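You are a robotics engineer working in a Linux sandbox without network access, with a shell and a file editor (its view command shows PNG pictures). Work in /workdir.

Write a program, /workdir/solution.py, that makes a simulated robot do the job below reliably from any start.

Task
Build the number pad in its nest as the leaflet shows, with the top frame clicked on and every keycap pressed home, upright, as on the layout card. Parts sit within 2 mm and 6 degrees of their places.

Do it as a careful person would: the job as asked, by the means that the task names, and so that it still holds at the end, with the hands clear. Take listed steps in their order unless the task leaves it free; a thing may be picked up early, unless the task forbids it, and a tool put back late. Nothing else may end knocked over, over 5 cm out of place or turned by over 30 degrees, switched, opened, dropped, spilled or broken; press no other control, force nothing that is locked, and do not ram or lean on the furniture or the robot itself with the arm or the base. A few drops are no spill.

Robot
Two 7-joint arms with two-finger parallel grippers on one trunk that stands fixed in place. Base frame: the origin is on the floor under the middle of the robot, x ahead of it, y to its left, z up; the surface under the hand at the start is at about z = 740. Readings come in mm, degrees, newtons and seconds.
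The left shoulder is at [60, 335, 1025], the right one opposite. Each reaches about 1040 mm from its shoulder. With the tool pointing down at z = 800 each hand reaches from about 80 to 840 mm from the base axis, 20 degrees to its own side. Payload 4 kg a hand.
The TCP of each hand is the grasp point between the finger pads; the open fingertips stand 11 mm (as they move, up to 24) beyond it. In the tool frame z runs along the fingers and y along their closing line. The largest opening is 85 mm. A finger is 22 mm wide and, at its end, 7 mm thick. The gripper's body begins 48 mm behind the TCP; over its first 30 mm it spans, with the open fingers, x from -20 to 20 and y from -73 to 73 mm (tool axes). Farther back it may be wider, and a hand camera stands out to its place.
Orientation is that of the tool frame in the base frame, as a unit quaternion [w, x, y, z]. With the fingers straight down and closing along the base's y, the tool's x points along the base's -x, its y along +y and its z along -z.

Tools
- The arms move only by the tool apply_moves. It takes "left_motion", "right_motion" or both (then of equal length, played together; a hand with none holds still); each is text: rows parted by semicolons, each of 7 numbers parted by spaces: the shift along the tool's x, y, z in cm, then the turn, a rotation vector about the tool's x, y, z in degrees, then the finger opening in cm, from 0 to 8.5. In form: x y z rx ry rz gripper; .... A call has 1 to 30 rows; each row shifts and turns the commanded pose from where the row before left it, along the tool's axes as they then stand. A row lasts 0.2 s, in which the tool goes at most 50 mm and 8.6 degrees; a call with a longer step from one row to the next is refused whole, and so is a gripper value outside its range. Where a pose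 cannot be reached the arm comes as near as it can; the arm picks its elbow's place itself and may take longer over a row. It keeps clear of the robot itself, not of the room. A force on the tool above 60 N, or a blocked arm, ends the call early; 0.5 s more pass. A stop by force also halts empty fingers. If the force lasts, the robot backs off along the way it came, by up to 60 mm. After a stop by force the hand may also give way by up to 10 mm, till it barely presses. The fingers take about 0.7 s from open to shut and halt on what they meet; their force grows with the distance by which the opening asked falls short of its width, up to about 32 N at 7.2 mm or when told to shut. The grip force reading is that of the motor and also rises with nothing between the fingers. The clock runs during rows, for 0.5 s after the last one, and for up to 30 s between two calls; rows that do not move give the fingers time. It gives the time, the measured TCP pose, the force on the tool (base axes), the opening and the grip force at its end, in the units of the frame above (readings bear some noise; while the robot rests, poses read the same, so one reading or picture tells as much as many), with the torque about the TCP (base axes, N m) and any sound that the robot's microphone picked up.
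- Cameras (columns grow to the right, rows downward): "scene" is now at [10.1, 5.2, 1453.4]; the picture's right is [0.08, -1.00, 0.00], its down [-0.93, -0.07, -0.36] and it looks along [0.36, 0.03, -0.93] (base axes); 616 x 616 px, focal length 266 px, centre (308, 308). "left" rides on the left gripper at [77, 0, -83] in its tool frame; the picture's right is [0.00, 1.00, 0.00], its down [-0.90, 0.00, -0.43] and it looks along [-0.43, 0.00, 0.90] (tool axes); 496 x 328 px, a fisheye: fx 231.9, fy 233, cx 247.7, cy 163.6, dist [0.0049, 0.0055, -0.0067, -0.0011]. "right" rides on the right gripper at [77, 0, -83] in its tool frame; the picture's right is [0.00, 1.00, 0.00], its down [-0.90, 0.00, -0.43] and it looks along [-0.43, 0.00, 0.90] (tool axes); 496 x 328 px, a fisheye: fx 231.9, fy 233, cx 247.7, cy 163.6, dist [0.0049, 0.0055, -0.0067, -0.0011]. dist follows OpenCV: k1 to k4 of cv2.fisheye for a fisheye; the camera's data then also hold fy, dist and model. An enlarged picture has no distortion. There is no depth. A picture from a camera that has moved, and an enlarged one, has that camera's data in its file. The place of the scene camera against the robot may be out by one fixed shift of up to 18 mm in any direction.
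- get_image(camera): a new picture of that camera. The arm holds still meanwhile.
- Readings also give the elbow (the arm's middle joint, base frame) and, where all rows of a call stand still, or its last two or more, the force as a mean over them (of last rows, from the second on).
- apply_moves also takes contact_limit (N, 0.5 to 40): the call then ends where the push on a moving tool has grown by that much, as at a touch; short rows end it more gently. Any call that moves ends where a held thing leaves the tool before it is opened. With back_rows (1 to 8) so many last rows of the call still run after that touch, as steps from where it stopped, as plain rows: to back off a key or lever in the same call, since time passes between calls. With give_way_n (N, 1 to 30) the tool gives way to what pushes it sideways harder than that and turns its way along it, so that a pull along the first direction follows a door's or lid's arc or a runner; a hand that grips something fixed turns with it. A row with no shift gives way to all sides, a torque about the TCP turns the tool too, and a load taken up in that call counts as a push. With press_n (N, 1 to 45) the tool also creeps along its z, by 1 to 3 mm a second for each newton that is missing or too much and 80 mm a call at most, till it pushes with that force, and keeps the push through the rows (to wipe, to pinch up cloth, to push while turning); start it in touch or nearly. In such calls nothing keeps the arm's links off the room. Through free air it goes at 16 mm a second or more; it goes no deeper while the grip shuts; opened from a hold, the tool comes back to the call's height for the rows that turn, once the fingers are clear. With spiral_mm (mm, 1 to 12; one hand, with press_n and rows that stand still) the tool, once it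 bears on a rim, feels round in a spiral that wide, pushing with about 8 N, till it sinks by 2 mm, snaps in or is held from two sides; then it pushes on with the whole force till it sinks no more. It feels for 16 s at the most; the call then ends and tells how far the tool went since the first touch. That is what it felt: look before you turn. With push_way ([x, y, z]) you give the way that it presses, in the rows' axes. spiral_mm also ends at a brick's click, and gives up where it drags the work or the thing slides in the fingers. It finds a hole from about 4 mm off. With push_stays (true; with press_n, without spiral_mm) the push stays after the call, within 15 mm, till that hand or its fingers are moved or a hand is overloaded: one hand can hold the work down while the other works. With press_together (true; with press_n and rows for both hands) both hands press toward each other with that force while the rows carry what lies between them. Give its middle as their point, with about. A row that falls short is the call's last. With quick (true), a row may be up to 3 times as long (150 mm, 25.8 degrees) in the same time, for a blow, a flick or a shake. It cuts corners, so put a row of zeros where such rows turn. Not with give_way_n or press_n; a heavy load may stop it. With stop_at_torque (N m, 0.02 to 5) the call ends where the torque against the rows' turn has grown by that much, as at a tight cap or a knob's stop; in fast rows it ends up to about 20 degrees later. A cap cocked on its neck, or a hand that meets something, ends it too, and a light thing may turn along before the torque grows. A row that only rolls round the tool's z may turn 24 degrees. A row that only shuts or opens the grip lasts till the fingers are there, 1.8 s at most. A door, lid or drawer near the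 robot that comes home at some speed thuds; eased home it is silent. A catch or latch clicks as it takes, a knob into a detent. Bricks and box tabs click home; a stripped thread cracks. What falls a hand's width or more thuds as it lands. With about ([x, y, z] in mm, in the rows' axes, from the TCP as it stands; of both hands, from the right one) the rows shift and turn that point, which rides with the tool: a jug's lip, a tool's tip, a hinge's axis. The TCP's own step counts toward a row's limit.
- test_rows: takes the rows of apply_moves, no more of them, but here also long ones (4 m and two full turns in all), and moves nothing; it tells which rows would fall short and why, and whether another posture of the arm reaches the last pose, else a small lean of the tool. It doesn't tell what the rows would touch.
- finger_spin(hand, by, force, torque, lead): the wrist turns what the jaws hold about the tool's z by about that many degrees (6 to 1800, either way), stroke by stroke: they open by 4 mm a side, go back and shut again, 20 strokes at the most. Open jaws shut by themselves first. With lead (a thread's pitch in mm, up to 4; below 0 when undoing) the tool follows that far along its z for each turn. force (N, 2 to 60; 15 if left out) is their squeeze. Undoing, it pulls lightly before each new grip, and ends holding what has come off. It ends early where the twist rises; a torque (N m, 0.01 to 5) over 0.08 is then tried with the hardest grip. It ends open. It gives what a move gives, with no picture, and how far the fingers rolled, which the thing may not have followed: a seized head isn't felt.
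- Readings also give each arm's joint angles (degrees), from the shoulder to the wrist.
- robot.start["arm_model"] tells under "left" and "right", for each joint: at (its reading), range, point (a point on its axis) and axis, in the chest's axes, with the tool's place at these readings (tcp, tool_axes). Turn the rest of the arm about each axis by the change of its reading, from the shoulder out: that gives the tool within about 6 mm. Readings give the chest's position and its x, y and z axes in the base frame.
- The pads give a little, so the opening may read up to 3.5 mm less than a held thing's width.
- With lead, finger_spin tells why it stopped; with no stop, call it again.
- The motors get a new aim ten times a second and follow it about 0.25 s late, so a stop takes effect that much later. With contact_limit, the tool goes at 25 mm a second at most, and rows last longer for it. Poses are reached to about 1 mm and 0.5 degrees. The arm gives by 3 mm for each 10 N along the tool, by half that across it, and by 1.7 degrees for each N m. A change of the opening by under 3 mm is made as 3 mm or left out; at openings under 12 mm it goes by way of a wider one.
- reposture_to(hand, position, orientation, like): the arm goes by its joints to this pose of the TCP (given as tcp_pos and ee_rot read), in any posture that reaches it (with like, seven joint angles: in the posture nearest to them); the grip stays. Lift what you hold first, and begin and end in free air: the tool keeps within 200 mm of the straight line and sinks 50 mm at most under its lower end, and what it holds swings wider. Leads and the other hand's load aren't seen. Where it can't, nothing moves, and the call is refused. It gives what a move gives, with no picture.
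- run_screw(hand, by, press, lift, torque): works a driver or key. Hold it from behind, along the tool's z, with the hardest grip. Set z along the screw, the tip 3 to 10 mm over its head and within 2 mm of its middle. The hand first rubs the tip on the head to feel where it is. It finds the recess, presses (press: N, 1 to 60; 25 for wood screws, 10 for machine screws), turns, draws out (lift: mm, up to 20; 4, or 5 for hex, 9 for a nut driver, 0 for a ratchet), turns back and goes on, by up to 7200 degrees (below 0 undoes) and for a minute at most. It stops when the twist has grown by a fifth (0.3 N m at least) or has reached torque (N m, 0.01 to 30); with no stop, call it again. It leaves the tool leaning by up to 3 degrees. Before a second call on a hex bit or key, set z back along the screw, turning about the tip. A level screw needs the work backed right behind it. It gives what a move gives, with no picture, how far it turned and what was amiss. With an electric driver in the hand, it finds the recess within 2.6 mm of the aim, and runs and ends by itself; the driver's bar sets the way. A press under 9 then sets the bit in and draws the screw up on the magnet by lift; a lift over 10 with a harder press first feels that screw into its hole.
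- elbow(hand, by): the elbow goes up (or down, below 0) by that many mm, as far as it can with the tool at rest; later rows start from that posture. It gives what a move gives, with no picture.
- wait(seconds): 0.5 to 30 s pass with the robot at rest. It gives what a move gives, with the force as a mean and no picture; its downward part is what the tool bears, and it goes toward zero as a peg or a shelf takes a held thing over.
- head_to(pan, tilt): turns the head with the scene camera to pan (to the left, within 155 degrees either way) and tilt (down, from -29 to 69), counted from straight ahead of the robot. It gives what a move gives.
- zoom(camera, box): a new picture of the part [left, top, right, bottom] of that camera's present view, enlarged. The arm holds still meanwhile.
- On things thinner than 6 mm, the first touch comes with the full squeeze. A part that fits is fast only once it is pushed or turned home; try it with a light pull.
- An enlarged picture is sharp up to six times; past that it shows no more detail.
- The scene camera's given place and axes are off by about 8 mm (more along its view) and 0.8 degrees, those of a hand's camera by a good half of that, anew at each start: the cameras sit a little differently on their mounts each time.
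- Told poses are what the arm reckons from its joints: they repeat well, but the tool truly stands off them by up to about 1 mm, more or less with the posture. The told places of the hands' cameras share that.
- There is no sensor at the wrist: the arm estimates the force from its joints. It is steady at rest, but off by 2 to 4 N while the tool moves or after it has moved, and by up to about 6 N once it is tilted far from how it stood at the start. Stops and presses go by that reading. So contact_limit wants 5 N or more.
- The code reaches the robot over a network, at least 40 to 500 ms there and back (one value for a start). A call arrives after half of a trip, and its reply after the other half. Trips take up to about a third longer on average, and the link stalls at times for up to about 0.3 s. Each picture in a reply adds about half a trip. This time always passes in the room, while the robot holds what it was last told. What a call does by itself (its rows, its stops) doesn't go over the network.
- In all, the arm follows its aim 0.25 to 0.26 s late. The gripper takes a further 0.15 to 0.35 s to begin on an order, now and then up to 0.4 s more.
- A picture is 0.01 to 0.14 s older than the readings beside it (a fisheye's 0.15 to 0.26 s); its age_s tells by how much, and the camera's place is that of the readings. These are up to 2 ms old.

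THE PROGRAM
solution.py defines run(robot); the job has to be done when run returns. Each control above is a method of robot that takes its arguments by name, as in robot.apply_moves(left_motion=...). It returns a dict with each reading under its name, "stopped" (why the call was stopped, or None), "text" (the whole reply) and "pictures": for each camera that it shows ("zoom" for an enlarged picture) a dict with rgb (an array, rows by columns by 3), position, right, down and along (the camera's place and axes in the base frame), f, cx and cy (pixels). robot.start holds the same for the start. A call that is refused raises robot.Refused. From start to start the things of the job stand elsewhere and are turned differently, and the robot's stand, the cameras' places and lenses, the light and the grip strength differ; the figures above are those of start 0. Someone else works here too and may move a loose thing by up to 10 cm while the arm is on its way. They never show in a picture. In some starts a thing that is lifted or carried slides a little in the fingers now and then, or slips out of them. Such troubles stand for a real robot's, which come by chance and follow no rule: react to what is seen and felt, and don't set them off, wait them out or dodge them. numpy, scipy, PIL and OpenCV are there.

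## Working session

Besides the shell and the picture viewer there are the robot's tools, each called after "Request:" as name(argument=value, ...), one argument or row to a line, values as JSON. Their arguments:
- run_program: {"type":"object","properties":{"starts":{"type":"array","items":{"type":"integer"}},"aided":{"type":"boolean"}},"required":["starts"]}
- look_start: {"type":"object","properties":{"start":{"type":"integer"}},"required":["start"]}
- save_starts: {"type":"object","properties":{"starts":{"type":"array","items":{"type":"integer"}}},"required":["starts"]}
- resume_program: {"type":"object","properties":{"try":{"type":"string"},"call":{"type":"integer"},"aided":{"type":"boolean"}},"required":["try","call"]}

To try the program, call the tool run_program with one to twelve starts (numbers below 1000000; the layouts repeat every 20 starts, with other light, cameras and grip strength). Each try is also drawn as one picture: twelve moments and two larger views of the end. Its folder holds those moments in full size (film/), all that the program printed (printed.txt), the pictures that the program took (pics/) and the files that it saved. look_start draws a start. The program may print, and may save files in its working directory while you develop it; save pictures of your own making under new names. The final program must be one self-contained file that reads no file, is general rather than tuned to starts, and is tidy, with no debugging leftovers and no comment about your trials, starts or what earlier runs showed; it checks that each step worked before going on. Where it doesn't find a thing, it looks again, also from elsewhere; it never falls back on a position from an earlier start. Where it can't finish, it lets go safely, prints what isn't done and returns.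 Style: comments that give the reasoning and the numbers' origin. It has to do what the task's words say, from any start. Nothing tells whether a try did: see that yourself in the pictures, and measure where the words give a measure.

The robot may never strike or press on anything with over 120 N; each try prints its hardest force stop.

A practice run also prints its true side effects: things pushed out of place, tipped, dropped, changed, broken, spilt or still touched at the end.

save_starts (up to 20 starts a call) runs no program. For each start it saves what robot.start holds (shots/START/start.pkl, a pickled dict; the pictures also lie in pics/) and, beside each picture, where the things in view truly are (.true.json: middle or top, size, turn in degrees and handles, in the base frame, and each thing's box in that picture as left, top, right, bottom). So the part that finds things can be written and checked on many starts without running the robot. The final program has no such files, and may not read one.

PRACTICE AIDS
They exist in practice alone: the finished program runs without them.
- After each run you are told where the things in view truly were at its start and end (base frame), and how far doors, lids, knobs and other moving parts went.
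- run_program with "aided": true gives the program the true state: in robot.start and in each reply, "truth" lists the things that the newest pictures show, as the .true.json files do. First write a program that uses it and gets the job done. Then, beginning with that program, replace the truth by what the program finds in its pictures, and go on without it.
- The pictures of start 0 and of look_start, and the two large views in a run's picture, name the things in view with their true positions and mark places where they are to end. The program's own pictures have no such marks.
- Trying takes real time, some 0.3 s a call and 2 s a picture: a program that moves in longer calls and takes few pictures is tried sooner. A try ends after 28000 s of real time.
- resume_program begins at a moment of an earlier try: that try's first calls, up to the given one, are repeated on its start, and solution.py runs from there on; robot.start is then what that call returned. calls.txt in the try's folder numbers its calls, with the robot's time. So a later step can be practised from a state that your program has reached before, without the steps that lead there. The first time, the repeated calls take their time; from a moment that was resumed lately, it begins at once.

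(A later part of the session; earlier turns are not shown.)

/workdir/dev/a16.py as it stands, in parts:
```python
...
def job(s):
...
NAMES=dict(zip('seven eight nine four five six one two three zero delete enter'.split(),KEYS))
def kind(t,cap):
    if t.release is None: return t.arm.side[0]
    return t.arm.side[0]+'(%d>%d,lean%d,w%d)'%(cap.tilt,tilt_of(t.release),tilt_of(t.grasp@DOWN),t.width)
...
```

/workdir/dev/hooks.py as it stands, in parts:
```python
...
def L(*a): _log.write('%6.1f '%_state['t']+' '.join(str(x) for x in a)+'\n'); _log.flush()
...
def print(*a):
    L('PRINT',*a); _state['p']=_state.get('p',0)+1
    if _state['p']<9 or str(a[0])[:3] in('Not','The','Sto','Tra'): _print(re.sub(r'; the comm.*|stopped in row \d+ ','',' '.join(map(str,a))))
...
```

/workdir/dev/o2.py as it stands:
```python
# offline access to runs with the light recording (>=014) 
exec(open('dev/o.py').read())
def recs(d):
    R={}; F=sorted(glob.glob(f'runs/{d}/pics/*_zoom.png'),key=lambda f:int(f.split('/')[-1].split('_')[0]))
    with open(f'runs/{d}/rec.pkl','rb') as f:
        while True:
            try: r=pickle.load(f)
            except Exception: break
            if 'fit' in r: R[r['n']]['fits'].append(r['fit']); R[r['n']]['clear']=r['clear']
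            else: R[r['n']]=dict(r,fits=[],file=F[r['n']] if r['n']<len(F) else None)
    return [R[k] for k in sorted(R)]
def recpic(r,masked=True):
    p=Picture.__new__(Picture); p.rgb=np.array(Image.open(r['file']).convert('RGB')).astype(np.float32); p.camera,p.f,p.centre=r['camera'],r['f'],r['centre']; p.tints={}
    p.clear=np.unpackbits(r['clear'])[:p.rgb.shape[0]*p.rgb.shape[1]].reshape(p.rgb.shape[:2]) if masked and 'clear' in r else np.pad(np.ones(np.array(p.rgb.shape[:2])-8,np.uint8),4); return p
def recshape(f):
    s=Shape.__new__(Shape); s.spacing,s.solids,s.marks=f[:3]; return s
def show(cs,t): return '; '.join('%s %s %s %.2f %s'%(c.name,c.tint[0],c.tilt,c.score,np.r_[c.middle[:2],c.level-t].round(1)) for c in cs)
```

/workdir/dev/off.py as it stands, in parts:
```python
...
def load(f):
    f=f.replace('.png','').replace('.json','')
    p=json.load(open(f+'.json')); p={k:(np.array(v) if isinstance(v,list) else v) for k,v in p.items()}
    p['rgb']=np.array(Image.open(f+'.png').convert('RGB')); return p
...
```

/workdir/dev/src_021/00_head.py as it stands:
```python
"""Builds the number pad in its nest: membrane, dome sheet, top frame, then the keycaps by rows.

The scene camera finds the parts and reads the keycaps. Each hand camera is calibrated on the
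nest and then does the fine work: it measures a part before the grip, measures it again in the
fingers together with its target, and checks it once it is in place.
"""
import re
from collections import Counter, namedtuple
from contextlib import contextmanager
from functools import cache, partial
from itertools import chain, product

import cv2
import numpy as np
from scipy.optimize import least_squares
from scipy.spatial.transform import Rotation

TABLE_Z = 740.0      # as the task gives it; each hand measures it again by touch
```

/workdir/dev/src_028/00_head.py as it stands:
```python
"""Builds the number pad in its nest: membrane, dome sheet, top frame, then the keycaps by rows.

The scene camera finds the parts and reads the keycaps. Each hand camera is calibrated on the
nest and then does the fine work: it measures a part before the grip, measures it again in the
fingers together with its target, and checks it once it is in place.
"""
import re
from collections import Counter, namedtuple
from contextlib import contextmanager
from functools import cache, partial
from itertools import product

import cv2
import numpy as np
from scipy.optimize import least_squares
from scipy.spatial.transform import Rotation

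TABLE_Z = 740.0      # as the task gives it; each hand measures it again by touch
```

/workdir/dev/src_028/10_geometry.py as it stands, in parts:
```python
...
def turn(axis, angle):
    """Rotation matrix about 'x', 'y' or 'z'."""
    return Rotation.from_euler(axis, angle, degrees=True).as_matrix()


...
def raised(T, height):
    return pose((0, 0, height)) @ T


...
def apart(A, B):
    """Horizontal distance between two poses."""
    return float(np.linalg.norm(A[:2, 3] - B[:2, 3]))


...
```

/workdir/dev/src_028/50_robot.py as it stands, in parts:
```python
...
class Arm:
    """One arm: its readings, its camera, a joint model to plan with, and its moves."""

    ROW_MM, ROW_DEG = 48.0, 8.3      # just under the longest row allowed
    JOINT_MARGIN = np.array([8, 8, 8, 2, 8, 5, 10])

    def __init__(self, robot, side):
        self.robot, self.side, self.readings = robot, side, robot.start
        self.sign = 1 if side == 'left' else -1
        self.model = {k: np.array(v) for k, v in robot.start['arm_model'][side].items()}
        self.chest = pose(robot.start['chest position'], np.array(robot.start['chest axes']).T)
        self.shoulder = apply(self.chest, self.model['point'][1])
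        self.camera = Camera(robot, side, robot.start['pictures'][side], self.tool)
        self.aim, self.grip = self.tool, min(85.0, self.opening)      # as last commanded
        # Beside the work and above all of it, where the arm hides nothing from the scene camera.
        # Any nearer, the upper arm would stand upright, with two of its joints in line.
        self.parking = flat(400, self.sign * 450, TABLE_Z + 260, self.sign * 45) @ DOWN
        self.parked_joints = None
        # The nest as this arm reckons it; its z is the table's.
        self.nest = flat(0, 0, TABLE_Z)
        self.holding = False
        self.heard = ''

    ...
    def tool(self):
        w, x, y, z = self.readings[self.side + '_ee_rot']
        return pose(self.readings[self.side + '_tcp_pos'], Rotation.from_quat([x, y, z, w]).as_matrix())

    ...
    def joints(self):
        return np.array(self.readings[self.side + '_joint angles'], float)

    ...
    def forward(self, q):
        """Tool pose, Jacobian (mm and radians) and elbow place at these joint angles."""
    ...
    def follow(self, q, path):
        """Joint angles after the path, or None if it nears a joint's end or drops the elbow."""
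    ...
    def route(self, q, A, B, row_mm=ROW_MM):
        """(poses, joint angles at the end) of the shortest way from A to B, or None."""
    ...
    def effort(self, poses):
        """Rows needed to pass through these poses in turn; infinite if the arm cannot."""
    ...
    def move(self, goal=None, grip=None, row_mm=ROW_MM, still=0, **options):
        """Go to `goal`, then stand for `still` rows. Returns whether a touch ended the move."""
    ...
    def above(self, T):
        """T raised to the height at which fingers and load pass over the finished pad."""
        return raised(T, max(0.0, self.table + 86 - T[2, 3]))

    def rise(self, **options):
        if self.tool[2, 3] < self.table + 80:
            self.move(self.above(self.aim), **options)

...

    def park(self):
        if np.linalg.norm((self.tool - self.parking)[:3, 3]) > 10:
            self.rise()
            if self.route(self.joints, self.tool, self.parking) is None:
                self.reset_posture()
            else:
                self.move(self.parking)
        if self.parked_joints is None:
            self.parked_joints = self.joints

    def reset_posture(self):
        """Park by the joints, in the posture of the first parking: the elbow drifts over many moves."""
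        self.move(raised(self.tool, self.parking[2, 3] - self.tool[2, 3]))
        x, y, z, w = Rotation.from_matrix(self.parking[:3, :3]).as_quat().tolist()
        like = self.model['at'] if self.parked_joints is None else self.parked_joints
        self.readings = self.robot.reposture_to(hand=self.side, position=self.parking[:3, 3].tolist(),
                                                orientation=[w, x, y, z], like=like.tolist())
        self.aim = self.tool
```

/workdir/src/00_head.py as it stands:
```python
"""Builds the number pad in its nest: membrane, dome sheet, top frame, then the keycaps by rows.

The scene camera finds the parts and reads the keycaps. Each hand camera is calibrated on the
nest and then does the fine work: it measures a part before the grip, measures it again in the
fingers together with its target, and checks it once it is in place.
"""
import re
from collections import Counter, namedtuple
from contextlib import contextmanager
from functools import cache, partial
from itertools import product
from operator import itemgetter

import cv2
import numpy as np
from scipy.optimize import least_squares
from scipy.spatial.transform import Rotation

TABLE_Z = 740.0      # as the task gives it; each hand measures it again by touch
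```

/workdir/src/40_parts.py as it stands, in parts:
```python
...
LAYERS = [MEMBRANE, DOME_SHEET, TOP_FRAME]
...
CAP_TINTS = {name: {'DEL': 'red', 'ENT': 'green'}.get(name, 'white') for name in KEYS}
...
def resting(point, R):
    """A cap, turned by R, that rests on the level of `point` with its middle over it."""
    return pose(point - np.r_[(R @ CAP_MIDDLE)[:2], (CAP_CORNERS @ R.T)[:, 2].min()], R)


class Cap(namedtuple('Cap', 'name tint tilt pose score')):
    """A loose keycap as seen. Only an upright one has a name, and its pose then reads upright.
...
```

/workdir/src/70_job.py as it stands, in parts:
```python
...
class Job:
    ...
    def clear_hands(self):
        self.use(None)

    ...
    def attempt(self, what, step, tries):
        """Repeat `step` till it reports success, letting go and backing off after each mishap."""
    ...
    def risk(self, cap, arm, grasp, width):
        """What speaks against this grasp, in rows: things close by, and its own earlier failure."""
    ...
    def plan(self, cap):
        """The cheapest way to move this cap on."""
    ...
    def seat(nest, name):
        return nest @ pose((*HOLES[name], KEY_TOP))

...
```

```bash
cd /workdir; grep -n "park<" runs/0{18,28,30}_start*/log.txt | awk -F'q \\[' '{split($2,a," "); if (a[3]>14 || a[3]<-100) print $0}' | cut -c1-220
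cat > dev/a34.py <<'E'
# planning quality against the parked posture
exec(open('dev/a16.py').read().split("if sys.argv[0]")[0])
POST={0:[-20,10,0,104,0,66,155],-25:[-41,12,-25,104,5,66,149],-47:[-58,15,-47,103,12,66,142],-75:[-72,27,-75,103,27,72,125]}
k=int(sys.argv[1]); tot=[]; odd=[]
for s in range(20):
    j,D=job(s); caps=[]
    for a in j.arms:
        q=a.follow(np.array(POST[k],float),[a.parking]); a.readings[a.side+'_joint angles']=q
    for n,key in NAMES.items():
        t=D.get(n+' keycap')
        if not t: continue
        tilt=min((0,48,97,180),key=lambda a:abs(a-t['tilt']))
        caps.append(Cap(key if tilt==0 else None,CAP_TINTS[key],tilt,resting(np.r_[t['centre'][:2],t['foot_top_z'][0]],turn('z',t['yaw']+90)@turn('y',tilt)),1.1))
    j.loose=caps; j.done=[l.name for l in LAYERS]
    for c in caps:
        try:
            t=j.plan(c); goal=j.seat(j.nest,c.name) if t.release is None else t.release; end=goal@np.linalg.inv(c.pose)@t.grasp; a=t.arm
            tot.append(a.effort([a.above(t.grasp),t.grasp,a.above(t.grasp),a.above(end),end])+j.risk(c,a,t.grasp,t.width))
            if t.release is not None: odd.append('%d:%s'%(s,kind(t,c)))
        except Mishap: odd.append('%d:NONE'%s)
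print(k,'mean %.1f max %.0f'%(np.mean(tot),max(tot)),odd)
E
nproc; for k in 0 -25 -47 -75; do python3 dev/a34.py $k & done; wait
```

```text
runs/018_start42/log.txt:121: 119.8   l park<use<clear_hands [ 399.6  449.8 1001.8] yaw 45 err [-0.4 -0.2  1.8] open 0.0/29N F [-3. -2. -1.] q [ -3  10  19 104  -4  66 159]  
runs/018_start42/log.txt:830: 696.9   r park<use<approach [ 399.5 -450.6 1001.4] yaw -45 err [-0.5 -0.6  1.4] open 30.4/0N F [ 1.  1. -2.] q [ -64   66 -119  103   59  110   85]  
runs/018_start42/log.txt:845: 711.2   r park<use<clear_hands [ 399.6 -449.4 1000.2] yaw -45 err [-0.4  0.6  0.2] open 36.3/0N F [ 1.  2. -2.] q [ -67   61 -113  103   56  103   89]  
runs/018_start42/log.txt:854: 719.0   r park<use<clear_hands [ 399.5 -450.9 1000.1] yaw -45 err [-0.5 -0.9  0.1] open 36.3/0N F [ 0.  2. -2.] q [ -69   58 -110  103   54  100   92]  
runs/018_start42/log.txt:872: 734.1   r park<use<clear_hands [ 400.  -450.1  999.3] yaw -45 err [ 0.  -0.1 -0.7] open 36.3/0N F [ 1.  1. -1.] q [ -69   58 -109  103   54   99   92]  
runs/018_start57/log.txt:596: 511.2   r park<use<clear_hands [ 400.1 -449.9 1000.6] yaw -45 err [0.1 0.1 0.6] open 0.0/27N F [ 0.  1. -0.] q [  40   39  100  106  -39   84 -158]  
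runs/030_start46/log.txt:320: 302.3   l park<use<approach [ 399.9  450.  1001.3] yaw 45 err [-0.1  0.   1.3] open 0.0/36N F [ 1.  0. -2.] q [  41   36   96  106  -36   81 -162]  
runs/030_start62/log.txt:2:   5.6   r park<use<clear_hands [ 399.2 -450.  1000.4] yaw -45 err [-0.8  0.   0.4] open 85.2/0N F [-1. -1.  0.] q [  41   35   96  106  -35   80 -162]  
2
-25 mean 33.0 max 342 ['0:r(0>0,lean12,w16)', '4:r(0>0,lean0,w16)', '5:l(0>0,lean12,w16)', '6:r(0>0,lean12,w16)', '8:r(0>0,lean0,w16)', '9:r(0>0,lean0,w16)', '10:r(180>179,lean0,w7)', '15:r(0>0,lean12,w16)', '15:l(48>0,lean0,w17)', '15:r(0>0,lean12,w16)', '16:r(0>0,lean11,w16)', '16:r(0>0,lean12,w16)', '16:r(97>48,lean0,w17)', '18:r(97>48,lean0,w17)', '18:r(48>0,lean0,w17)', '19:r(97>47,lean0,w17)', '19:r(48>0,lean0,w17)']
0 mean 33.8 max 342 ['0:r(0>0,lean12,w16)', '4:r(0>0,lean0,w16)', '5:l(0>0,lean12,w16)', '6:r(0>0,lean12,w16)', '8:r(0>0,lean0,w16)', '9:r(0>0,lean12,w16)', '10:r(180>179,lean0,w7)', '15:r(0>0,lean12,w16)', '15:l(48>0,lean0,w17)', '15:r(0>0,lean12,w16)', '16:r(0>0,lean11,w16)', '16:r(0>0,lean12,w16)', '16:l(97>48,lean0,w17)', '18:r(97>48,lean0,w17)', '18:r(48>0,lean0,w17)', '19:r(97>47,lean0,w17)', '19:r(48>0,lean0,w17)']
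-75 mean 31.5 max 342 ['0:r(0>0,lean12,w16)', '4:r(0>0,lean0,w16)', '5:l(0>0,lean12,w16)', '6:r(0>0,lean12,w16)', '8:r(0>0,lean0,w16)', '9:r(0>0,lean12,w16)', '10:r(180>179,lean0,w7)', '15:r(0>0,lean12,w16)', '15:l(48>0,lean0,w17)', '15:r(0>0,lean12,w16)', '16:r(0>0,lean11,w16)', '16:r(0>0,lean12,w16)', '16:r(97>48,lean0,w17)', '18:r(97>48,lean0,w17)', '18:r(48>0,lean0,w17)', '19:r(97>47,lean0,w17)', '19:r(48>0,lean0,w17)']
-47 mean 31.9 max 342 ['0:r(0>0,lean12,w16)', '4:r(0>0,lean0,w16)', '5:l(0>0,lean12,w16)', '6:r(0>0,lean12,w16)', '8:r(0>0,lean0,w16)', '9:r(0>0,lean12,w16)', '10:r(180>179,lean0,w7)', '15:r(0>0,lean12,w16)', '15:l(48>0,lean0,w17)', '15:r(0>0,lean12,w16)', '16:r(0>0,lean11,w16)', '16:r(0>0,lean12,w16)', '16:r(97>48,lean0,w17)', '18:r(97>48,lean0,w17)', '18:r(48>0,lean0,w17)', '19:r(97>47,lean0,w17)', '19:r(48>0,lean0,w17)']
```

```bash
cd /workdir; python3 - <<'E'
import re
p='src/50_robot.py'; s=open(p).read()
s=s.replace("""    JOINT_MARGIN = np.array([8, 8, 8, 2, 8, 5, 10])
""","""    JOINT_MARGIN = np.array([8, 8, 8, 2, 8, 5, 10])
    # Joint angles at the parking place, alike for both arms: the elbow is up and a little outward.
    PARKED = [-58, 15, -47, 103, 12, 66, 142]
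""")
s=s.replace("""        self.parked_joints = None
""","")
old=s[s.index("    def park(self):"):]
new='''    def park(self):
        """The elbow starts anywhere and drifts over many moves; far inward it hampers the wrist."""
        if np.linalg.norm((self.tool - self.parking)[:3, 3]) > 10:
            self.rise()
            if self.route(self.joints, self.tool, self.parking):
                self.move(self.parking)
        if apart(self.tool, self.parking) > 10 or np.abs(self.joints - self.PARKED).max() > 55:
            self.reset_posture()

    def reset_posture(self):
        """Park by the joints. If that is refused, the arm works on as it stands."""
        self.move(raised(self.tool, self.parking[2, 3] - self.tool[2, 3]))
        x, y, z, w = Rotation.from_matrix(self.parking[:3, :3]).as_quat().tolist()
        with suppress(self.robot.Refused):
            self.readings = self.robot.reposture_to(hand=self.side, position=self.parking[:3, 3].tolist(),
                                                    orientation=[w, x, y, z], like=self.PARKED)
        self.aim = self.tool
'''
s=s.replace(old,new); open(p,'w').write(s)
p='src/00_head.py'; s=open(p).read()
s=s.replace("from contextlib import contextmanager","from contextlib import contextmanager, suppress"); open(p,'w').write(s)
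E
cat > dev/e14.py <<'E'
# posture test: park, calibrate, stop
def _t():
    rp=Arm.reset_posture
    def w(self):
        q=self.joints; rp(self); L('RESET',self.side,q.round(),'->',self.joints.round(),self.tool[:3,3],self.readings['t'],self.readings['text'][:150].replace('\n',' '))
    Arm.reset_posture=w
    def b(self):
        self.attempt('the nest', self.find_nest, 1)
        self.attempt('r', partial(self.calibrate, self.arms[1]), 3)
        self.clear_hands()
    Job.build=b
_t()
E
./build.sh dev dev/e14.py
cat > dev/a35.py <<'E'
import pickle,os,numpy as np,sys
for s in sorted(os.listdir('shots'),key=int):
    if int(s)<int(sys.argv[1]): continue
    d=pickle.load(open(f'shots/{s}/start.pkl','rb'))
    print(s,np.round(d['left_joint angles']).astype(int),np.round(d['right_joint angles']).astype(int),np.round(d['left_tcp_pos']),np.round(d['right_tcp_pos']), d['head pan, tilt'])
E
```

```text
1751 solution.py
```

Request:
run_program(
  starts=[62,18,2],
  aided=true,
)

```text
start 62: the program ran to its end; ended at 45 s after 15 calls; force stops 0; side effects: none; picture: runs/032_start62/film.png
truly, at the start (base frame, mm): green membrane middle [500.0, 182.0, 757.0], turned -61.0 degrees; blue dome sheet middle [543.0, 105.0, 759.0], turned -61.0 degrees; top frame middle [458.0, 259.0, 761.0], turned -61.0 degrees; seven keycap middle [595.0, -235.0, 749.0], turned 36.0 degrees; eight keycap middle [587.0, -124.0, 749.0], turned -74.0 degrees; nine keycap middle [538.0, -176.0, 749.0], turned -139.0 degrees; four keycap middle [307.0, 5.0, 749.0], turned -175.0 degrees; five keycap middle [271.0, -218.0, 749.0], turned 96.0 degrees; six keycap middle [311.0, -261.0, 749.0], turned -4.0 degrees; one keycap middle [587.0, -382.0, 749.0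], turned -100.0 degrees; two keycap middle [430.0, -190.0, 749.0], turned 19.0 degrees; three keycap middle [380.0, -407.0, 749.0], turned 107.0 degrees; zero keycap middle [558.0, -335.0, 749.0], turned -141.0 degrees; delete keycap middle [554.0, -241.0, 749.0], turned -171.0 degrees; enter keycap middle [325.0, -187.0, 749.0], turned -27.0 degrees; key layout card middle [747.0, -348.0, 873.0], turned -69.0 degrees
truly, at the end (base frame, mm): green membrane middle [500.0, 182.0, 757.0], turned -61.0 degrees; blue dome sheet middle [543.0, 105.0, 759.0], turned -61.0 degrees; top frame middle [458.0, 259.0, 761.0], turned -61.0 degrees; seven keycap middle [595.0, -235.0, 749.0], turned 36.0 degrees; eight keycap middle [587.0, -124.0, 749.0], turned -74.0 degrees; nine keycap middle [538.0, -176.0, 749.0], turned -139.0 degrees; four keycap middle [307.0, 5.0, 749.0], turned -175.0 degrees; five keycap middle [271.0, -218.0, 749.0], turned 96.0 degrees; six keycap middle [311.0, -261.0, 749.0], turned -4.0 degrees; one keycap middle [587.0, -382.0, 749.0], turned -100.0 degrees; two keycap middle [430.0, -190.0, 749.0], turned 19.0 degrees; three keycap middle [380.0, -407.0, 749.0], turned 107.0 degrees; zero keycap middle [558.0, -335.0, 749.0], turned -141.0 degrees; delete keycap middle [554.0, -241.0, 749.0], turned -171.0 degrees; enter keycap middle [325.0, -187.0, 749.0], turned -27.0 degrees; yellow plug middle [403.0, 562.0, 746.0], turned -180.0 degrees
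Not done: green membrane, blue dome sheet, top frame, 7, 8, 9, 4, 5, 6, 1, 2, 3, 0, DEL, ENT

start 18: the program ran to its end; ended at 32 s after 14 calls; force stops 0; side effects: none; picture: runs/032_start18/film.png
truly, at the start (base frame, mm): green membrane middle [413.0, 102.0, 757.0], turned -76.0 degrees; blue dome sheet middle [434.0, 16.0, 759.0], turned -76.0 degrees; top frame middle [393.0, 187.0, 761.0], turned -76.0 degrees; seven keycap middle [393.0, -449.0, 749.0], turned 14.0 degrees; eight keycap middle [326.0, -230.0, 749.0], turned -99.0 degrees; nine keycap middle [593.0, -391.0, 749.0], turned -91.0 degrees; four keycap middle [583.0, -108.0, 749.0], turned 26.0 degrees; five keycap middle [537.0, -254.0, 749.0], turned -157.0 degrees; six keycap middle [301.0, -410.0, 749.0], turned 146.0 degrees; one keycap middle [333.0, -95.0, 749.0], turned -127.0 degrees; two keycap middle [448.0, -483.0, 749.0], turned 81.0 degrees; three keycap middle [575.0, -150.0, 749.0], turned -160.0 degrees; zero keycap middle [327.0, -173.0, 749.0], turned -140.0 degrees; delete keycap middle [526.0, -214.0, 749.0], turned -99.0 degrees; enter keycap middle [415.0, -244.0, 748.0], turned -164.0 degrees; keycap carrier middle [460.0, -340.0, 745.0], turned -90.0 degrees
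truly, at the end (base frame, mm): green membrane middle [413.0, 102.0, 757.0], turned -76.0 degrees; blue dome sheet middle [434.0, 16.0, 759.0], turned -76.0 degrees; top frame middle [393.0, 187.0, 761.0], turned -76.0 degrees; seven keycap middle [393.0, -449.0, 749.0], turned 14.0 degrees; eight keycap middle [326.0, -230.0, 749.0], turned -99.0 degrees; nine keycap middle [593.0, -391.0, 749.0], turned -91.0 degrees; four keycap middle [583.0, -108.0, 749.0], turned 26.0 degrees; five keycap middle [537.0, -254.0, 749.0], turned -157.0 degrees; six keycap middle [301.0, -410.0, 749.0], turned 146.0 degrees; one keycap middle [333.0, -95.0, 749.0], turned -127.0 degrees; two keycap middle [448.0, -483.0, 749.0], turned 81.0 degrees; three keycap middle [575.0, -150.0, 749.0], turned -160.0 degrees; zero keycap middle [327.0, -173.0, 749.0], turned -140.0 degrees; delete keycap middle [526.0, -214.0, 749.0], turned -99.0 degrees; enter keycap middle [415.0, -244.0, 748.0], turned -164.0 degrees; yellow plug middle [403.0, 512.0, 746.0], turned -180.0 degrees
Not done: green membrane, blue dome sheet, top frame, 7, 8, 9, 4, 5, 6, 1, 2, 3, 0, DEL, ENT

start 2: the program ran to its end; ended at 39 s after 16 calls; force stops 0; side effects: none; picture: runs/032_start2/film.png
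truly, at the start (base frame, mm): green membrane middle [500.0, 182.0, 757.0], turned -61.0 degrees; blue dome sheet middle [543.0, 105.0, 759.0], turned -61.0 degrees; top frame middle [458.0, 259.0, 761.0], turned -61.0 degrees; seven keycap middle [595.0, -235.0, 749.0], turned 36.0 degrees; eight keycap middle [587.0, -124.0, 749.0], turned -74.0 degrees; nine keycap middle [538.0, -176.0, 749.0], turned -139.0 degrees; four keycap middle [307.0, 5.0, 749.0], turned -175.0 degrees; five keycap middle [271.0, -218.0, 749.0], turned 96.0 degrees; six keycap middle [311.0, -261.0, 749.0], turned -4.0 degrees; one keycap middle [587.0, -382.0, 749.0], turned -100.0 degrees; two keycap middle [430.0, -190.0, 749.0], turned 19.0 degrees; three keycap middle [380.0, -407.0, 749.0], turned 107.0 degrees; zero keycap middle [558.0, -335.0, 749.0], turned -141.0 degrees; delete keycap middle [554.0, -241.0, 749.0], turned -171.0 degrees; enter keycap middle [325.0, -187.0, 749.0], turned -27.0 degrees; key layout card middle [747.0, -348.0, 873.0], turned -69.0 degrees
truly, at the end (base frame, mm): green membrane middle [500.0, 182.0, 757.0], turned -61.0 degrees; blue dome sheet middle [543.0, 105.0, 759.0], turned -61.0 degrees; top frame middle [458.0, 259.0, 761.0], turned -61.0 degrees; seven keycap middle [595.0, -235.0, 749.0], turned 36.0 degrees; eight keycap middle [587.0, -124.0, 749.0], turned -74.0 degrees; nine keycap middle [538.0, -176.0, 749.0], turned -139.0 degrees; four keycap middle [307.0, 5.0, 749.0], turned -175.0 degrees; five keycap middle [271.0, -218.0, 749.0], turned 96.0 degrees; six keycap middle [311.0, -261.0, 749.0], turned -4.0 degrees; one keycap middle [587.0, -382.0, 749.0], turned -100.0 degrees; two keycap middle [430.0, -190.0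, 749.0], turned 19.0 degrees; three keycap middle [380.0, -407.0, 749.0], turned 107.0 degrees; zero keycap middle [558.0, -335.0, 749.0], turned -141.0 degrees; delete keycap middle [554.0, -241.0, 749.0], turned -171.0 degrees; enter keycap middle [325.0, -187.0, 749.0], turned -27.0 degrees; yellow plug middle [403.0, 562.0, 746.0], turned -180.0 degrees
Not done: green membrane, blue dome sheet, top frame, 7, 8, 9, 4, 5, 6, 1, 2, 3, 0, DEL, ENT
```

```bash
cd /workdir; for s in 62 18 2; do echo == $s; grep -v "FIT\|PIC" runs/032_start$s/log.txt | cut -c1-260; done
```

```text
== 62
   3.4   l park<use<clear_hands [ 400.2  449.4 1000.4] yaw 45 err [ 0.2 -0.6  0.4] open 85.2/0N F [-1.  2.  1.] q [-20  10  -1 104   0  66 154]  
   5.6   r park<use<clear_hands [ 399.7 -449.8  999.9] yaw -45 err [-0.3  0.2 -0.1] open 85.2/0N F [-0.  0. -0.] q [  41   35   96  106  -35   80 -163]  
   6.5   r reset_posture<park<use [ 399.7 -449.8 1000. ] yaw -45 err [0. 0. 0.] open 85.2/0N F [-1.  1. -1.] q [  41   35   96  106  -35   80 -163]  
   6.5 RESET right [  41.   35.   96.  106.  -35.   80. -163.] -> [-56.  15. -46. 103.  11.  66. 142.] [ 399.9 -449.7 1000. ] 22.7 t: 22.7 left_tcp_pos: [400.2, 449.4, 1000.3] left_ee_rot: [0.002, -0.381, 0.925, 0.001] left_contact_force: [-0.8, 1.2, 0.8] left
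  26.4   r go<travel<calibrate [483.  -54.4 859.4] yaw -0 err [ 0.  -0.4 -0.6] open 85.2/0N F [-1. -0. -0.] q [  7  46 -45  88  36  61 118]  
  30.5   r go<travel<calibrate [456.9 -92.6 859.8] yaw -90 err [-0.42 -0.28 -0.2 ] open 85.2/0N F [ 1. -1. -1.] q [ 16  35 -23  98  17  50  45]  
  34.5   r go<travel<calibrate [444.3 -75.3 859.4] yaw -180 err [-0.73 -0.7  -0.6 ] open 85.2/0N F [ 1. -1. -1.] q [ 34  33   1  99  -1  48 -32]  
  38.1   r go<calibrate<b [460.2 -74.8 803.3] yaw -90 err [ 0.17 -0.32 -0.4 ] open 0.0/28N F [ 0.  2. -2.] q [ 19  42 -22  99  21  44  39]  
  41.1   r calibrate<b<_run_code [460.1 -75.7 779.2] yaw -90 err [ 0.07 -1.22 25.5 ] open 0.0/24N F [ 0. -1. -0.] q [ 19  44 -20 100  22  40  38] stopped in row 11 (right hand): TOUCH; the commanded pose now lies on the row's line, as far along as the tool got
  42.1   r rise<calibrate<b [460.6 -74.9 826.8] yaw -90 err [0.5 0.8 0.3] open 0.0/28N F [ 2.  0. -3.] q [ 18  40 -23  98  20  46  40]  
  42.1 RET calibrate True [-2.72  2.87 -0.62  0.39  0.08 -0.03]
  45.1   r park<use<clear_hands [ 400.6 -450.5  999.5] yaw -45 err [ 0.6 -0.5 -0.5] open 0.0/29N F [-0. -1. -2.] q [-67  20 -62 102  19  69 134]  
  45.1 PRINT Not done: green membrane, blue dome sheet, top frame, 7, 8, 9, 4, 5, 6, 1, 2, 3, 0, DEL, ENT
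  45.1 cpu 0.765800168
== 18
   2.6   l park<use<clear_hands [399.1 450.8 999.8] yaw 45 err [-0.9  0.8 -0.2] open 85.3/0N F [ 0. -1. -1.] q [-33  11 -16 104   3  66 151]  
  11.7   r park<use<clear_hands [ 399.5 -449.9 1001.4] yaw -45 err [-0.5  0.1  1.4] open 85.3/0N F [-1.  2.  1.] q [-22  10  -3 104   0  66 154]  
  14.9   r go<travel<calibrate [ 456.  -114.6  859.8] yaw -0 err [ 0.  -0.6 -0.2] open 85.3/0N F [-1. -0.  0.] q [ 16  33 -18 101  13  48 139]  
  18.6   r go<travel<calibrate [ 460.4 -139.6  860.1] yaw -90 err [0.37 0.04 0.1 ] open 85.3/0N F [-1.  0.  1.] q [ 29  31   6 103  -4  46  69]  
  22.4   r go<travel<calibrate [ 445.2 -124.   859.9] yaw 180 err [ 0.22  0.21 -0.1 ] open 85.3/0N F [-0.  1.  1.] q [ 49  32  31 105 -22  49  -8]  
  25.7   r go<calibrate<b [ 460.1 -124.4  803.1] yaw -90 err [ 0.16 -0.25 -0.6 ] open 0.0/25N F [-1.  2.  1.] q [ 30  37   4 105  -4  38  66]  
  28.8   r calibrate<b<_run_code [ 460.  -124.6  779. ] yaw -90 err [ 0.06 -0.45 25.3 ] open 0.0/25N F [-0. -0.  1.] q [ 29  40   4 106  -4  34  66] stopped in row 12 (right hand): TOUCH; the commanded pose now lies on the row's line, as far along as the tool 
  29.6   r rise<calibrate<b [ 460.1 -124.7  826.6] yaw -90 err [ 0.1 -0.1  0.3] open 0.0/26N F [-1.  0.  0.] q [ 30  34   4 104  -3  41  66]  
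  29.6 RET calibrate True [-0.18  0.1  -5.67 -0.28  0.06 -0.03]
  32.1   r park<use<clear_hands [ 401.  -450.6 1000.8] yaw -45 err [ 1.  -0.6  0.8] open 0.0/25N F [-2.  1.  1.] q [-43  12 -28 103   6  66 148]  
  32.1 PRINT Not done: green membrane, blue dome sheet, top frame, 7, 8, 9, 4, 5, 6, 1, 2, 3, 0, DEL, ENT
  32.1 cpu 0.822573081
== 2
   3.0   l park<use<clear_hands [400.1 450.5 999.5] yaw 45 err [ 0.1  0.5 -0.5] open 85.1/0N F [0. 0. 0.] q [ 10  11  36 105  -7  66 163]  
   4.0   l reset_posture<park<use [400.2 449.7 999.6] yaw 45 err [ 0.1 -0.8 -0.4] open 85.1/0N F [-0. -0.  0.] q [ 10  11  36 105  -7  66 163]  
   4.0 RESET left [ 10.  11.  36. 105.  -7.  66. 163.] -> [-56.  15. -45. 103.  11.  67. 142.] [ 399.8  449.9 1000.1] 8.4 t: 8.4 left_tcp_pos: [399.8, 449.9, 1000.1] left_ee_rot: [-0.002, -0.381, 0.925, -0.002] left_contact_force: [-0.7, 1.6, 0.7] left_torque:
  17.6   r park<use<clear_hands [ 400.1 -451.1  998.9] yaw -45 err [ 0.1 -1.1 -1.1] open 85.1/0N F [ 0.  2. -0.] q [-28  11  -9 104   2  65 153]  
  21.1   r go<travel<calibrate [464.  -92.8 858.4] yaw -0 err [-1.   0.2 -1.6] open 85.1/0N F [-0.  0. -1.] q [ 15  36 -23  97  17  51 134]  
  24.9   r go<travel<calibrate [456.4 -86.3 859.7] yaw -90 err [-0.22  0.19 -0.3 ] open 85.1/0N F [-1.  1.  0.] q [32 33  1 98 -1 49 59]  
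  28.6   r go<travel<calibrate [444.6 -75.  860.4] yaw -180 err [0.07 0.04 0.4 ] open 85.1/0N F [0. 0. 0.] q [ 50  34  25 100 -18  50 -17]  
  32.0   r go<calibrate<b [458.7 -75.4 803.3] yaw -90 err [-0.61 -0.45 -0.4 ] open 0.0/24N F [-0.  2.  1.] q [ 33  39   1 100  -1  41  58]  
  35.1   r calibrate<b<_run_code [460.1 -75.  778.5] yaw -90 err [ 0.79 -0.05 24.8 ] open 0.0/21N F [-0.  0.  1.] q [ 33  42   0 100  -1  38  58] stopped in row 12 (right hand): TOUCH; the commanded pose now lies on the row's line, as far along as the tool got
  36.0   r rise<calibrate<b [459.2 -75.5 826.3] yaw -90 err [-0.9 -0.5  0.5] open 0.0/25N F [ 0.  1. -1.] q [32 37  0 99  0 44 58]  
  36.0 RET calibrate True [-2.81 -3.83  6.66 -0.46  0.05 -0.01]
  38.9   r park<use<clear_hands [ 399.7 -450.3 1000.5] yaw -45 err [-0.3 -0.3  0.5] open 0.0/26N F [-0.  0. -0.] q [-43  12 -28 104   6  66 149]  
  38.9 PRINT Not done: green membrane, blue dome sheet, top frame, 7, 8, 9, 4, 5, 6, 1, 2, 3, 0, DEL, ENT
  38.9 cpu 0.7622502629999999
```

Request:
save_starts(
  starts=[100,101,102,103,104,105,106,107,108,109,110,111,112,113,114,115,116,117,118,119],
)

```text
shots/100: start.pkl, pics/000_scene.true.json, pics/000_right.true.json, pics/000_left.true.json
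shots/101: start.pkl, pics/000_scene.true.json, pics/000_right.true.json, pics/000_left.true.json
shots/102: start.pkl, pics/000_scene.true.json, pics/000_right.true.json, pics/000_left.true.json
shots/103: start.pkl, pics/000_scene.true.json, pics/000_right.true.json, pics/000_left.true.json
shots/104: start.pkl, pics/000_scene.true.json, pics/000_right.true.json, pics/000_left.true.json
shots/105: start.pkl, pics/000_scene.true.json, pics/000_right.true.json, pics/000_left.true.json
shots/106: start.pkl, pics/000_scene.true.json, pics/000_right.true.json, pics/000_left.true.json
shots/107: start.pkl, pics/000_scene.true.json, pics/000_right.true.json, pics/000_left.true.json
shots/108: start.pkl, pics/000_scene.true.json, pics/000_right.true.json, pics/000_left.true.json
shots/109: start.pkl, pics/000_scene.true.json, pics/000_right.true.json, pics/000_left.true.json
shots/110: start.pkl, pics/000_scene.true.json, pics/000_right.true.json, pics/000_left.true.json
shots/111: start.pkl, pics/000_scene.true.json, pics/000_right.true.json, pics/000_left.true.json
shots/112: start.pkl, pics/000_scene.true.json, pics/000_right.true.json, pics/000_left.true.json
shots/113: start.pkl, pics/000_scene.true.json, pics/000_right.true.json, pics/000_left.true.json
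shots/114: start.pkl, pics/000_scene.true.json, pics/000_right.true.json, pics/000_left.true.json
shots/115: start.pkl, pics/000_scene.true.json, pics/000_right.true.json, pics/000_left.true.json
shots/116: start.pkl, pics/000_scene.true.json, pics/000_right.true.json, pics/000_left.true.json
shots/117: start.pkl, pics/000_scene.true.json, pics/000_right.true.json, pics/000_left.true.json
shots/118: start.pkl, pics/000_scene.true.json, pics/000_right.true.json, pics/000_left.true.json
shots/119: start.pkl, pics/000_scene.true.json, pics/000_right.true.json, pics/000_left.true.json
```

```bash
cd /workdir; cat dev/o2.py | head -12; cat > dev/a35.py <<'E'
exec(open('dev/o2.py').read())
import os
class R: pass
for s in sorted(os.listdir('shots'),key=int):
    r=R(); r.start=pickle.load(open(f'shots/{s}/start.pkl','rb')); j=Job(r); out=[]
    for a in j.arms:
        w=a.route(a.joints,a.tool,a.parking)
        if w is None: out.append('NO ROUTE %s'%a.joints.round()); continue
        q=w[1]; txt='%4d>%4d n%2d'%(a.joints[2],q[2],len(w[0]))
        if np.abs(q-a.PARKED).max()>55:
            P=np.array([a.forward(q+(a.PARKED-q)*t)[0][:3,3] for t in np.linspace(0,1,30)]); txt+=' RESET box %s %s'%(P.min(0).round(),P.max(0).round())
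        out.append(txt+' tcp %s'%a.tool[:3,3].round())
    if int(s)>=62 or 'RESET' in ' '.join(out): print(s,' | '.join(out),r.start['head pan, tilt'])
E
python3 dev/a35.py
```

```text
# offline access to runs with the light recording (>=014) 
exec(open('dev/o.py').read())
def recs(d):
    R={}; F=sorted(glob.glob(f'runs/{d}/pics/*_zoom.png'),key=lambda f:int(f.split('/')[-1].split('_')[0]))
    with open(f'runs/{d}/rec.pkl','rb') as f:
        while True:
            try: r=pickle.load(f)
            except Exception: break
            if 'fit' in r: R[r['n']]['fits'].append(r['fit']); R[r['n']]['clear']=r['clear']
            else: R[r['n']]=dict(r,fits=[],file=F[r['n']] if r['n']<len(F) else None)
    return [R[k] for k in sorted(R)]
def recpic(r,masked=True):
2    8>  36 n11 RESET box [395. 450. 983.] [ 403.  454. 1002.] tcp [ 376.   13. 1056.] |   51>  -7 n39 tcp [ 541. -430.  991.] [-6.7, 59.1]
62  -16>   0 n10 tcp [ 541.   53. 1088.] |   72>  93 n 7 RESET box [ 357. -455.  928.] [ 404. -450. 1002.] tcp [ 533. -382. 1001.] [-3.3, 60.1]
100  -44> -32 n 7 tcp [ 502.  209. 1057.] |  -61> -57 n 7 tcp [ 496. -223. 1016.] [-1.6, 57.7]
101  -31> -17 n 7 tcp [ 469.  273. 1036.] |  -44> -33 n 8 tcp [ 512. -181. 1022.] [9.1, 63.4]
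102  -16>   0 n11 tcp [ 541.   49. 1083.] |   58>   0 n39 tcp [ 524. -408. 1012.] [1.8, 68.8]
103  -33> -13 n 8 tcp [ 434.  153. 1087.] |  -47> -30 n 8 tcp [ 426. -172. 1075.] [-2.8, 62.2]
104  -39> -27 n 9 tcp [ 526.  135. 1022.] |  -66> -68 n 7 tcp [ 546. -308.  991.] [4.1, 65.2]
105  -74> -75 n 7 tcp [ 485.  246. 1018.] |  -37> -25 n 8 tcp [ 521. -156. 1003.] [-1.3, 49.9]
106  -39> -28 n 8 tcp [ 518.  162. 1024.] |  -76> -74 n 7 tcp [ 481. -252. 1060.] [-2.9, 54.1]
107  -38> -25 n 7 tcp [ 510.  188. 1033.] |  -42> -31 n 8 tcp [ 515. -172. 1012.] [-0.2, 61.3]
108  -37> -25 n 8 tcp [524. 145. 991.] |  -82> -76 n 7 tcp [ 459. -291. 1074.] [-0.5, 60.1]
109  -38> -26 n 8 tcp [ 525.  139. 1025.] |  -55> -48 n 7 tcp [ 490. -234.  988.] [-0.9, 60.2]
110  -26>  -6 n 7 tcp [ 426.  173. 1068.] |  -65> -61 n 7 tcp [ 482. -252. 1009.] [5.3, 53.0]
111  -71> -63 n 7 tcp [ 423.  179. 1085.] |  -63> -57 n 7 tcp [ 490. -235. 1062.] [-1.6, 49.7]
112  -38> -19 n 7 tcp [ 414.  201. 1090.] |  -38> -28 n 8 tcp [ 523. -146. 1003.] [5.7, 55.1]
113  -19>   1 n10 tcp [ 455.   68. 1073.] |  -76> -73 n 7 tcp [ 477. -262. 1060.] [6.4, 68.8]
114  -28>  -8 n 9 tcp [ 444.  118. 1037.] |  -68> -64 n 7 tcp [ 491. -233. 1066.] [-0.7, 68.4]
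115  -32> -13 n 9 tcp [ 447.  110. 1048.] |  -80> -78 n 7 tcp [ 469. -275. 1053.] [2.4, 68.3]
116   16>  36 n10 RESET box [395. 450. 983.] [ 403.  454. 1002.] tcp [538.  76. 985.] |   56>   5 n39 tcp [ 485. -398. 1046.] [-8.7, 57.2]
117  -42> -30 n 7 tcp [ 503.  208. 1036.] |  -40> -29 n 8 tcp [ 520. -158. 1031.] [11.6, 60.2]
118  -18>  -2 n11 tcp [ 543.   19. 1064.] |   47> -11 n39 tcp [ 517. -503. 1020.] [-9.1, 51.2]
119  -37> -24 n 7 tcp [ 497.  221. 1015.] |  -81> -78 n 7 tcp [ 465. -282. 1058.] [10.5, 67.4]
```

```bash
cd /workdir; cat dev/lay.sh; grep -n "pick_layer" runs/029_start60/log.txt | cut -c1-250 | sed -n 1,40p
```

```text
#!/bin/bash
# compact view of the layer stage: only the best fit of each picture
python3 - "$@" <<'P'
import re,sys
t0,t1=(float(sys.argv[2]),float(sys.argv[3])) if len(sys.argv)>2 else (0,1e9)
best=None; pic=None; started=False
def flush():
    global best
    if best: print('   #%s %s'%(pic,best[1])); best=None
for l in open('runs/%s/log.txt'%sys.argv[1]):
    l=re.sub(r'\[ +','[',re.sub(r' +',' ',l.strip())); t=float(l.split()[0]) if l[0].isdigit() else 0
    started|='== lay' in l
    if not started or not t0<=t<=t1: continue
    if 'FIT fit_layer' in l:
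        a=float(l.split()[3]); v=[round(float(x)) for x in l.split('[')[1].split(']')[0].split()]
        if not best or a>best[0]: best=(a,'%.2f %s'%(a,v))
        continue
    if 'FIT' in l or 'CAPS' in l: continue
    flush()
    if ' PIC ' in l: pic=l.split()[2]+l.split()[3][0]; continue
    m=re.match(r'(\S+) ([lr]) (\S+) \[([^]]*)\] yaw (\S+).*open (\S+) F \[([^]]*)\].*\] ?(.*)',l)
    if m:
        if re.match('lower|push_layer|set_grip<pick_l|press',m[3]): print(m[1],m[2],m[3][:16],[round(float(x),1) for x in m[4].split()],m[5],m[6],'F',m[7].replace('.',''),'TOUCH' if 'TOUCH' in m[8] else m[8][:40])
    elif 'RET' not in l and '==' not in l: print(l[:100])
P
59:  67.0   l go<travel<pick_layer [377.5 254.5 786.6] yaw 16 err [-0.37  0.51 -0.56] open 69.2/0N F [0. 1. 0.] q [ -9  34 -29 128  36  27 114]  
60:  68.8   l lower<pick_layer<lay [378.4 254.3 773.1] yaw 17 err [ 0.53  0.31 -0.06] open 69.2/0N F [0. 1. 1.] q [ -6  36 -26 128  39  24 111]  
61:  70.6   l set_grip<pick_layer<lay [378.3 254.4 773.1] yaw 17  open 57.0/6N F [0. 1. 1.] q [ -6  36 -26 128  39  24 111]  
76:  83.6   l travel<pick_layer<lay [400.5  38.4 826. ] yaw -1 err [ 0.57 -0.24 -0.2 ] open 69.2/0N F [-0.  2.  0.] q [ 20  38 -34 107  36  43 106]  
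77:  84.6   l go<travel<pick_layer [399.1  38.4 793.9] yaw -1 err [-0.83 -0.24 -0.18] open 69.2/0N F [1. 1. 1.] q [ 22  41 -31 108  40  38 103]  
78:  86.4   l lower<pick_layer<lay [401.3  38.4 779.8] yaw -1 err [ 0.16 -0.21 -0.34] open 69.2/0N F [0. 2. 2.] q [ 23  43 -29 109  42  36 101]  
79:  88.2   l set_grip<pick_layer<lay [401.4  38.3 780. ] yaw -1  open 57.0/7N F [1. 1. 2.] q [ 23  43 -29 109  42  36 101]  
109: 106.0   l go<travel<pick_layer [404.1 170.3 786.3] yaw 17 err [ 0.02  0.36 -0.21] open 69.2/0N F [-0.  1. -0.] q [  4  38 -29 118  34  33 106]  
110: 107.8   l lower<pick_layer<lay [404.2 169.8 772.4] yaw 17 err [ 0.12 -0.14 -0.11] open 69.2/0N F [1. 0. 1.] q [  6  40 -27 118  35  30 105]  
111: 110.2   l set_grip<pick_layer<lay [404.  169.9 772.2] yaw 17  open 57.0/6N F [ 1. -0.  1.] q [  6  40 -27 118  35  30 104]  
190: 134.7   l go<travel<pick_layer [410.5  83.9 783.2] yaw 5 err [0.4  0.1  0.28] open 69.2/0N F [-2.  0.  0.] q [ -4  45 -41 118  34  21 119]  
191: 136.5   l lower<pick_layer<lay [410.7  79.6 769.2] yaw 5 err [ 0.59  0.05 -0.38] open 69.2/0N F [-0. -0.  1.] q [ -2  46 -38 118  35  18 117]  
192: 138.3   l set_grip<pick_layer<lay [410.6  82.3 772.4] yaw 5  open 55.5/4N F [-2.  5.  8.] q [ -2  45 -38 118  35  19 117]  
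193: 139.9   l set_grip<pick_layer<lay [410.2  82.1 771.7] yaw 5  open 69.6/0N F [-2.  1. -0.] q [ -2  45 -38 118  35  19 117]  
194: 140.9   l pick_layer<lay<w3 [410.4  83.3 782.9] yaw 5 err [ 0.13 -0.51  0.08] open 69.6/0N F [-2. -1. -1.] q [ -4  45 -41 118  34  21 118]  
195: 141.9   l rise<pick_layer<lay [411.2  83.3 826.3] yaw 5 err [ 0.89 -0.38  0.1 ] open 69.6/0N F [-0.  0.  1.] q [ -9  41 -48 116  30  28 120]  
264: 181.2   l go<travel<pick_layer [410.5  86.3 781.8] yaw 5 err [ 0.57  0.25 -0.36] open 69.6/0N F [-2. -0.  2.] q [ -9  48 -47 118  45  24 108]  
265: 183.0   l lower<pick_layer<lay [410.5  81.7 768.9] yaw 5 err [ 0.57 -0.12  0.08] open 69.6/0N F [-1.  0.  0.] q [ -6  49 -45 118  47  22 107]  
266: 184.8   l set_grip<pick_layer<lay [410.4  84.4 771.6] yaw 5  open 55.9/4N F [-3.  5.  7.] q [ -6  48 -45 117  46  23 107]  
267: 187.0   l set_grip<pick_layer<lay [410.5  84.4 771.9] yaw 5  open 69.2/0N F [-0.  0. -1.] q [ -6  48 -45 117  46  23 106]  
268: 188.1   l pick_layer<lay<w3 [409.7  86.1 782.3] yaw 5 err [-0.41  0.07  0.12] open 69.2/0N F [-2. -0.  0.] q [ -9  48 -47 118  45  24 108]  
269: 189.3   l rise<pick_layer<lay [410.2  86.3 825.9] yaw 5 err [ 0.2   0.26 -0.3 ] open 69.2/0N F [-2.  0.  0.] q [-13  44 -55 116  40  31 111]  
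331: 212.1   l go<travel<pick_layer [364.   93.6 777.2] yaw -1 err [ 0.81 -0.17  0.4 ] open 69.6/0N F [-1.  0.  0.] q [  0  42 -42 126  58  20  94]  
332: 213.8   l lower<pick_layer<lay [363.9  92.2 769.5] yaw -1 err [0.2  1.57 6.34] open 69.9/0N F [-2.  2.  2.] q [  2  43 -40 126  60  19  92] stopped in row 4 (left hand): TOUCH; the commanded pose now lies on the row's line, as far along as the t
333: 214.7   l set_grip<pick_layer<lay [364.   92.2 769.5] yaw -1  open 69.9/1N F [-2.  2.  2.] q [  2  43 -40 126  60  19  92]  
334: 215.7   l pick_layer<lay<w3 [363.3  95.2 782.9] yaw -1 err [-0.09 -0.06 -0.25] open 69.6/0N F [-2.  0.  1.] q [ -1  42 -44 126  57  21  95]  
335: 216.7   l rise<pick_layer<lay [363.3  95.5 826.3] yaw -1 err [-0.07  0.25  0.1 ] open 69.6/0N F [ 0.  1. -1.] q [ -9  39 -54 124  48  30 102]  
402: 236.9   l go<travel<pick_layer [363.4  94.  776.6] yaw -1 err [ 0.14  0.13 -0.3 ] open 69.2/0N F [-0.  0. -0.] q [  0  42 -42 126  58  20  94]  
403: 238.6   l lower<pick_layer<lay [364.   92.7 769.3] yaw -1 err [0.2  1.95 6.04] open 69.6/1N F [-1.  1.  3.] q [  2  43 -40 126  60  19  93] stopped in row 5 (left hand): TOUCH; the commanded pose now lies on the row's line, as far along as the t
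404: 239.6   l set_grip<pick_layer<lay [364.   92.7 769.4] yaw -1  open 69.6/1N F [-1.  1.  2.] q [  2  43 -40 126  60  19  93]  
405: 240.6   l pick_layer<lay<w3 [363.1  95.3 783.4] yaw -1 err [-0.37 -0.41  0.44] open 69.2/0N F [-0. -1.  1.] q [ -1  42 -44 126  57  21  96]  
406: 241.6   l rise<pick_layer<lay [363.2  95.9 826.5] yaw -1 err [-0.18  0.29  0.3 ] open 69.2/0N F [-1.  1. -1.] q [ -8  38 -54 124  48  30 102]  
468: 263.9   l go<travel<pick_layer [351.4  96.7 774.6] yaw 0 err [ 0.21  0.11 -0.82] open 68.8/0N F [-1. -0.  1.] q [ -2  44 -45 127  61  21  90]  
469: 265.6   l lower<pick_layer<lay [351.7  94.9 768.5] yaw 0 err [0.29 1.48 6.72] open 69.2/0N F [-1. -1.  0.] q [  0  44 -43 127  62  19  89] stopped in row 5 (left hand): TOUCH; the commanded pose now lies on the row's line, as far along as the to
470: 266.5   l set_grip<pick_layer<lay [351.5  95.2 768.6] yaw 0  open 68.8/0N F [-2. -1.  0.] q [  0  44 -43 127  62  19  89]  
471: 267.5   l pick_layer<lay<w3 [351.4  98.  782.3] yaw 0 err [-0.1  -0.13  0.18] open 68.8/0N F [-1. -0. -0.] q [ -3  43 -46 127  59  22  92]  
472: 268.5   l rise<pick_layer<lay [351.1  98.  825.9] yaw 0 err [-0.37 -0.09 -0.3 ] open 68.8/0N F [-0.  0. -1.] q [-11  40 -58 125  50  30  99]  
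530: 291.6   l go<travel<pick_layer [286.   91.7 772.9] yaw 1 err [-0.02  0.47  0.18] open 69.6/0N F [-1.  1.  1.] q [ 23  38 -36 131  63  28  68]  
531: 293.4   l lower<pick_layer<lay [286.9  91.6 758.6] yaw 1 err [-0.31  0.41 -0.17] open 69.6/0N F [-0.  1.  2.] q [ 26  40 -33 131  67  26  63]  
532: 295.4   l set_grip<pick_layer<lay [286.6  92.  760.8] yaw 1  open 55.5/2N F [-1.  2.  8.] q [ 25  39 -33 131  66  26  64]  
```

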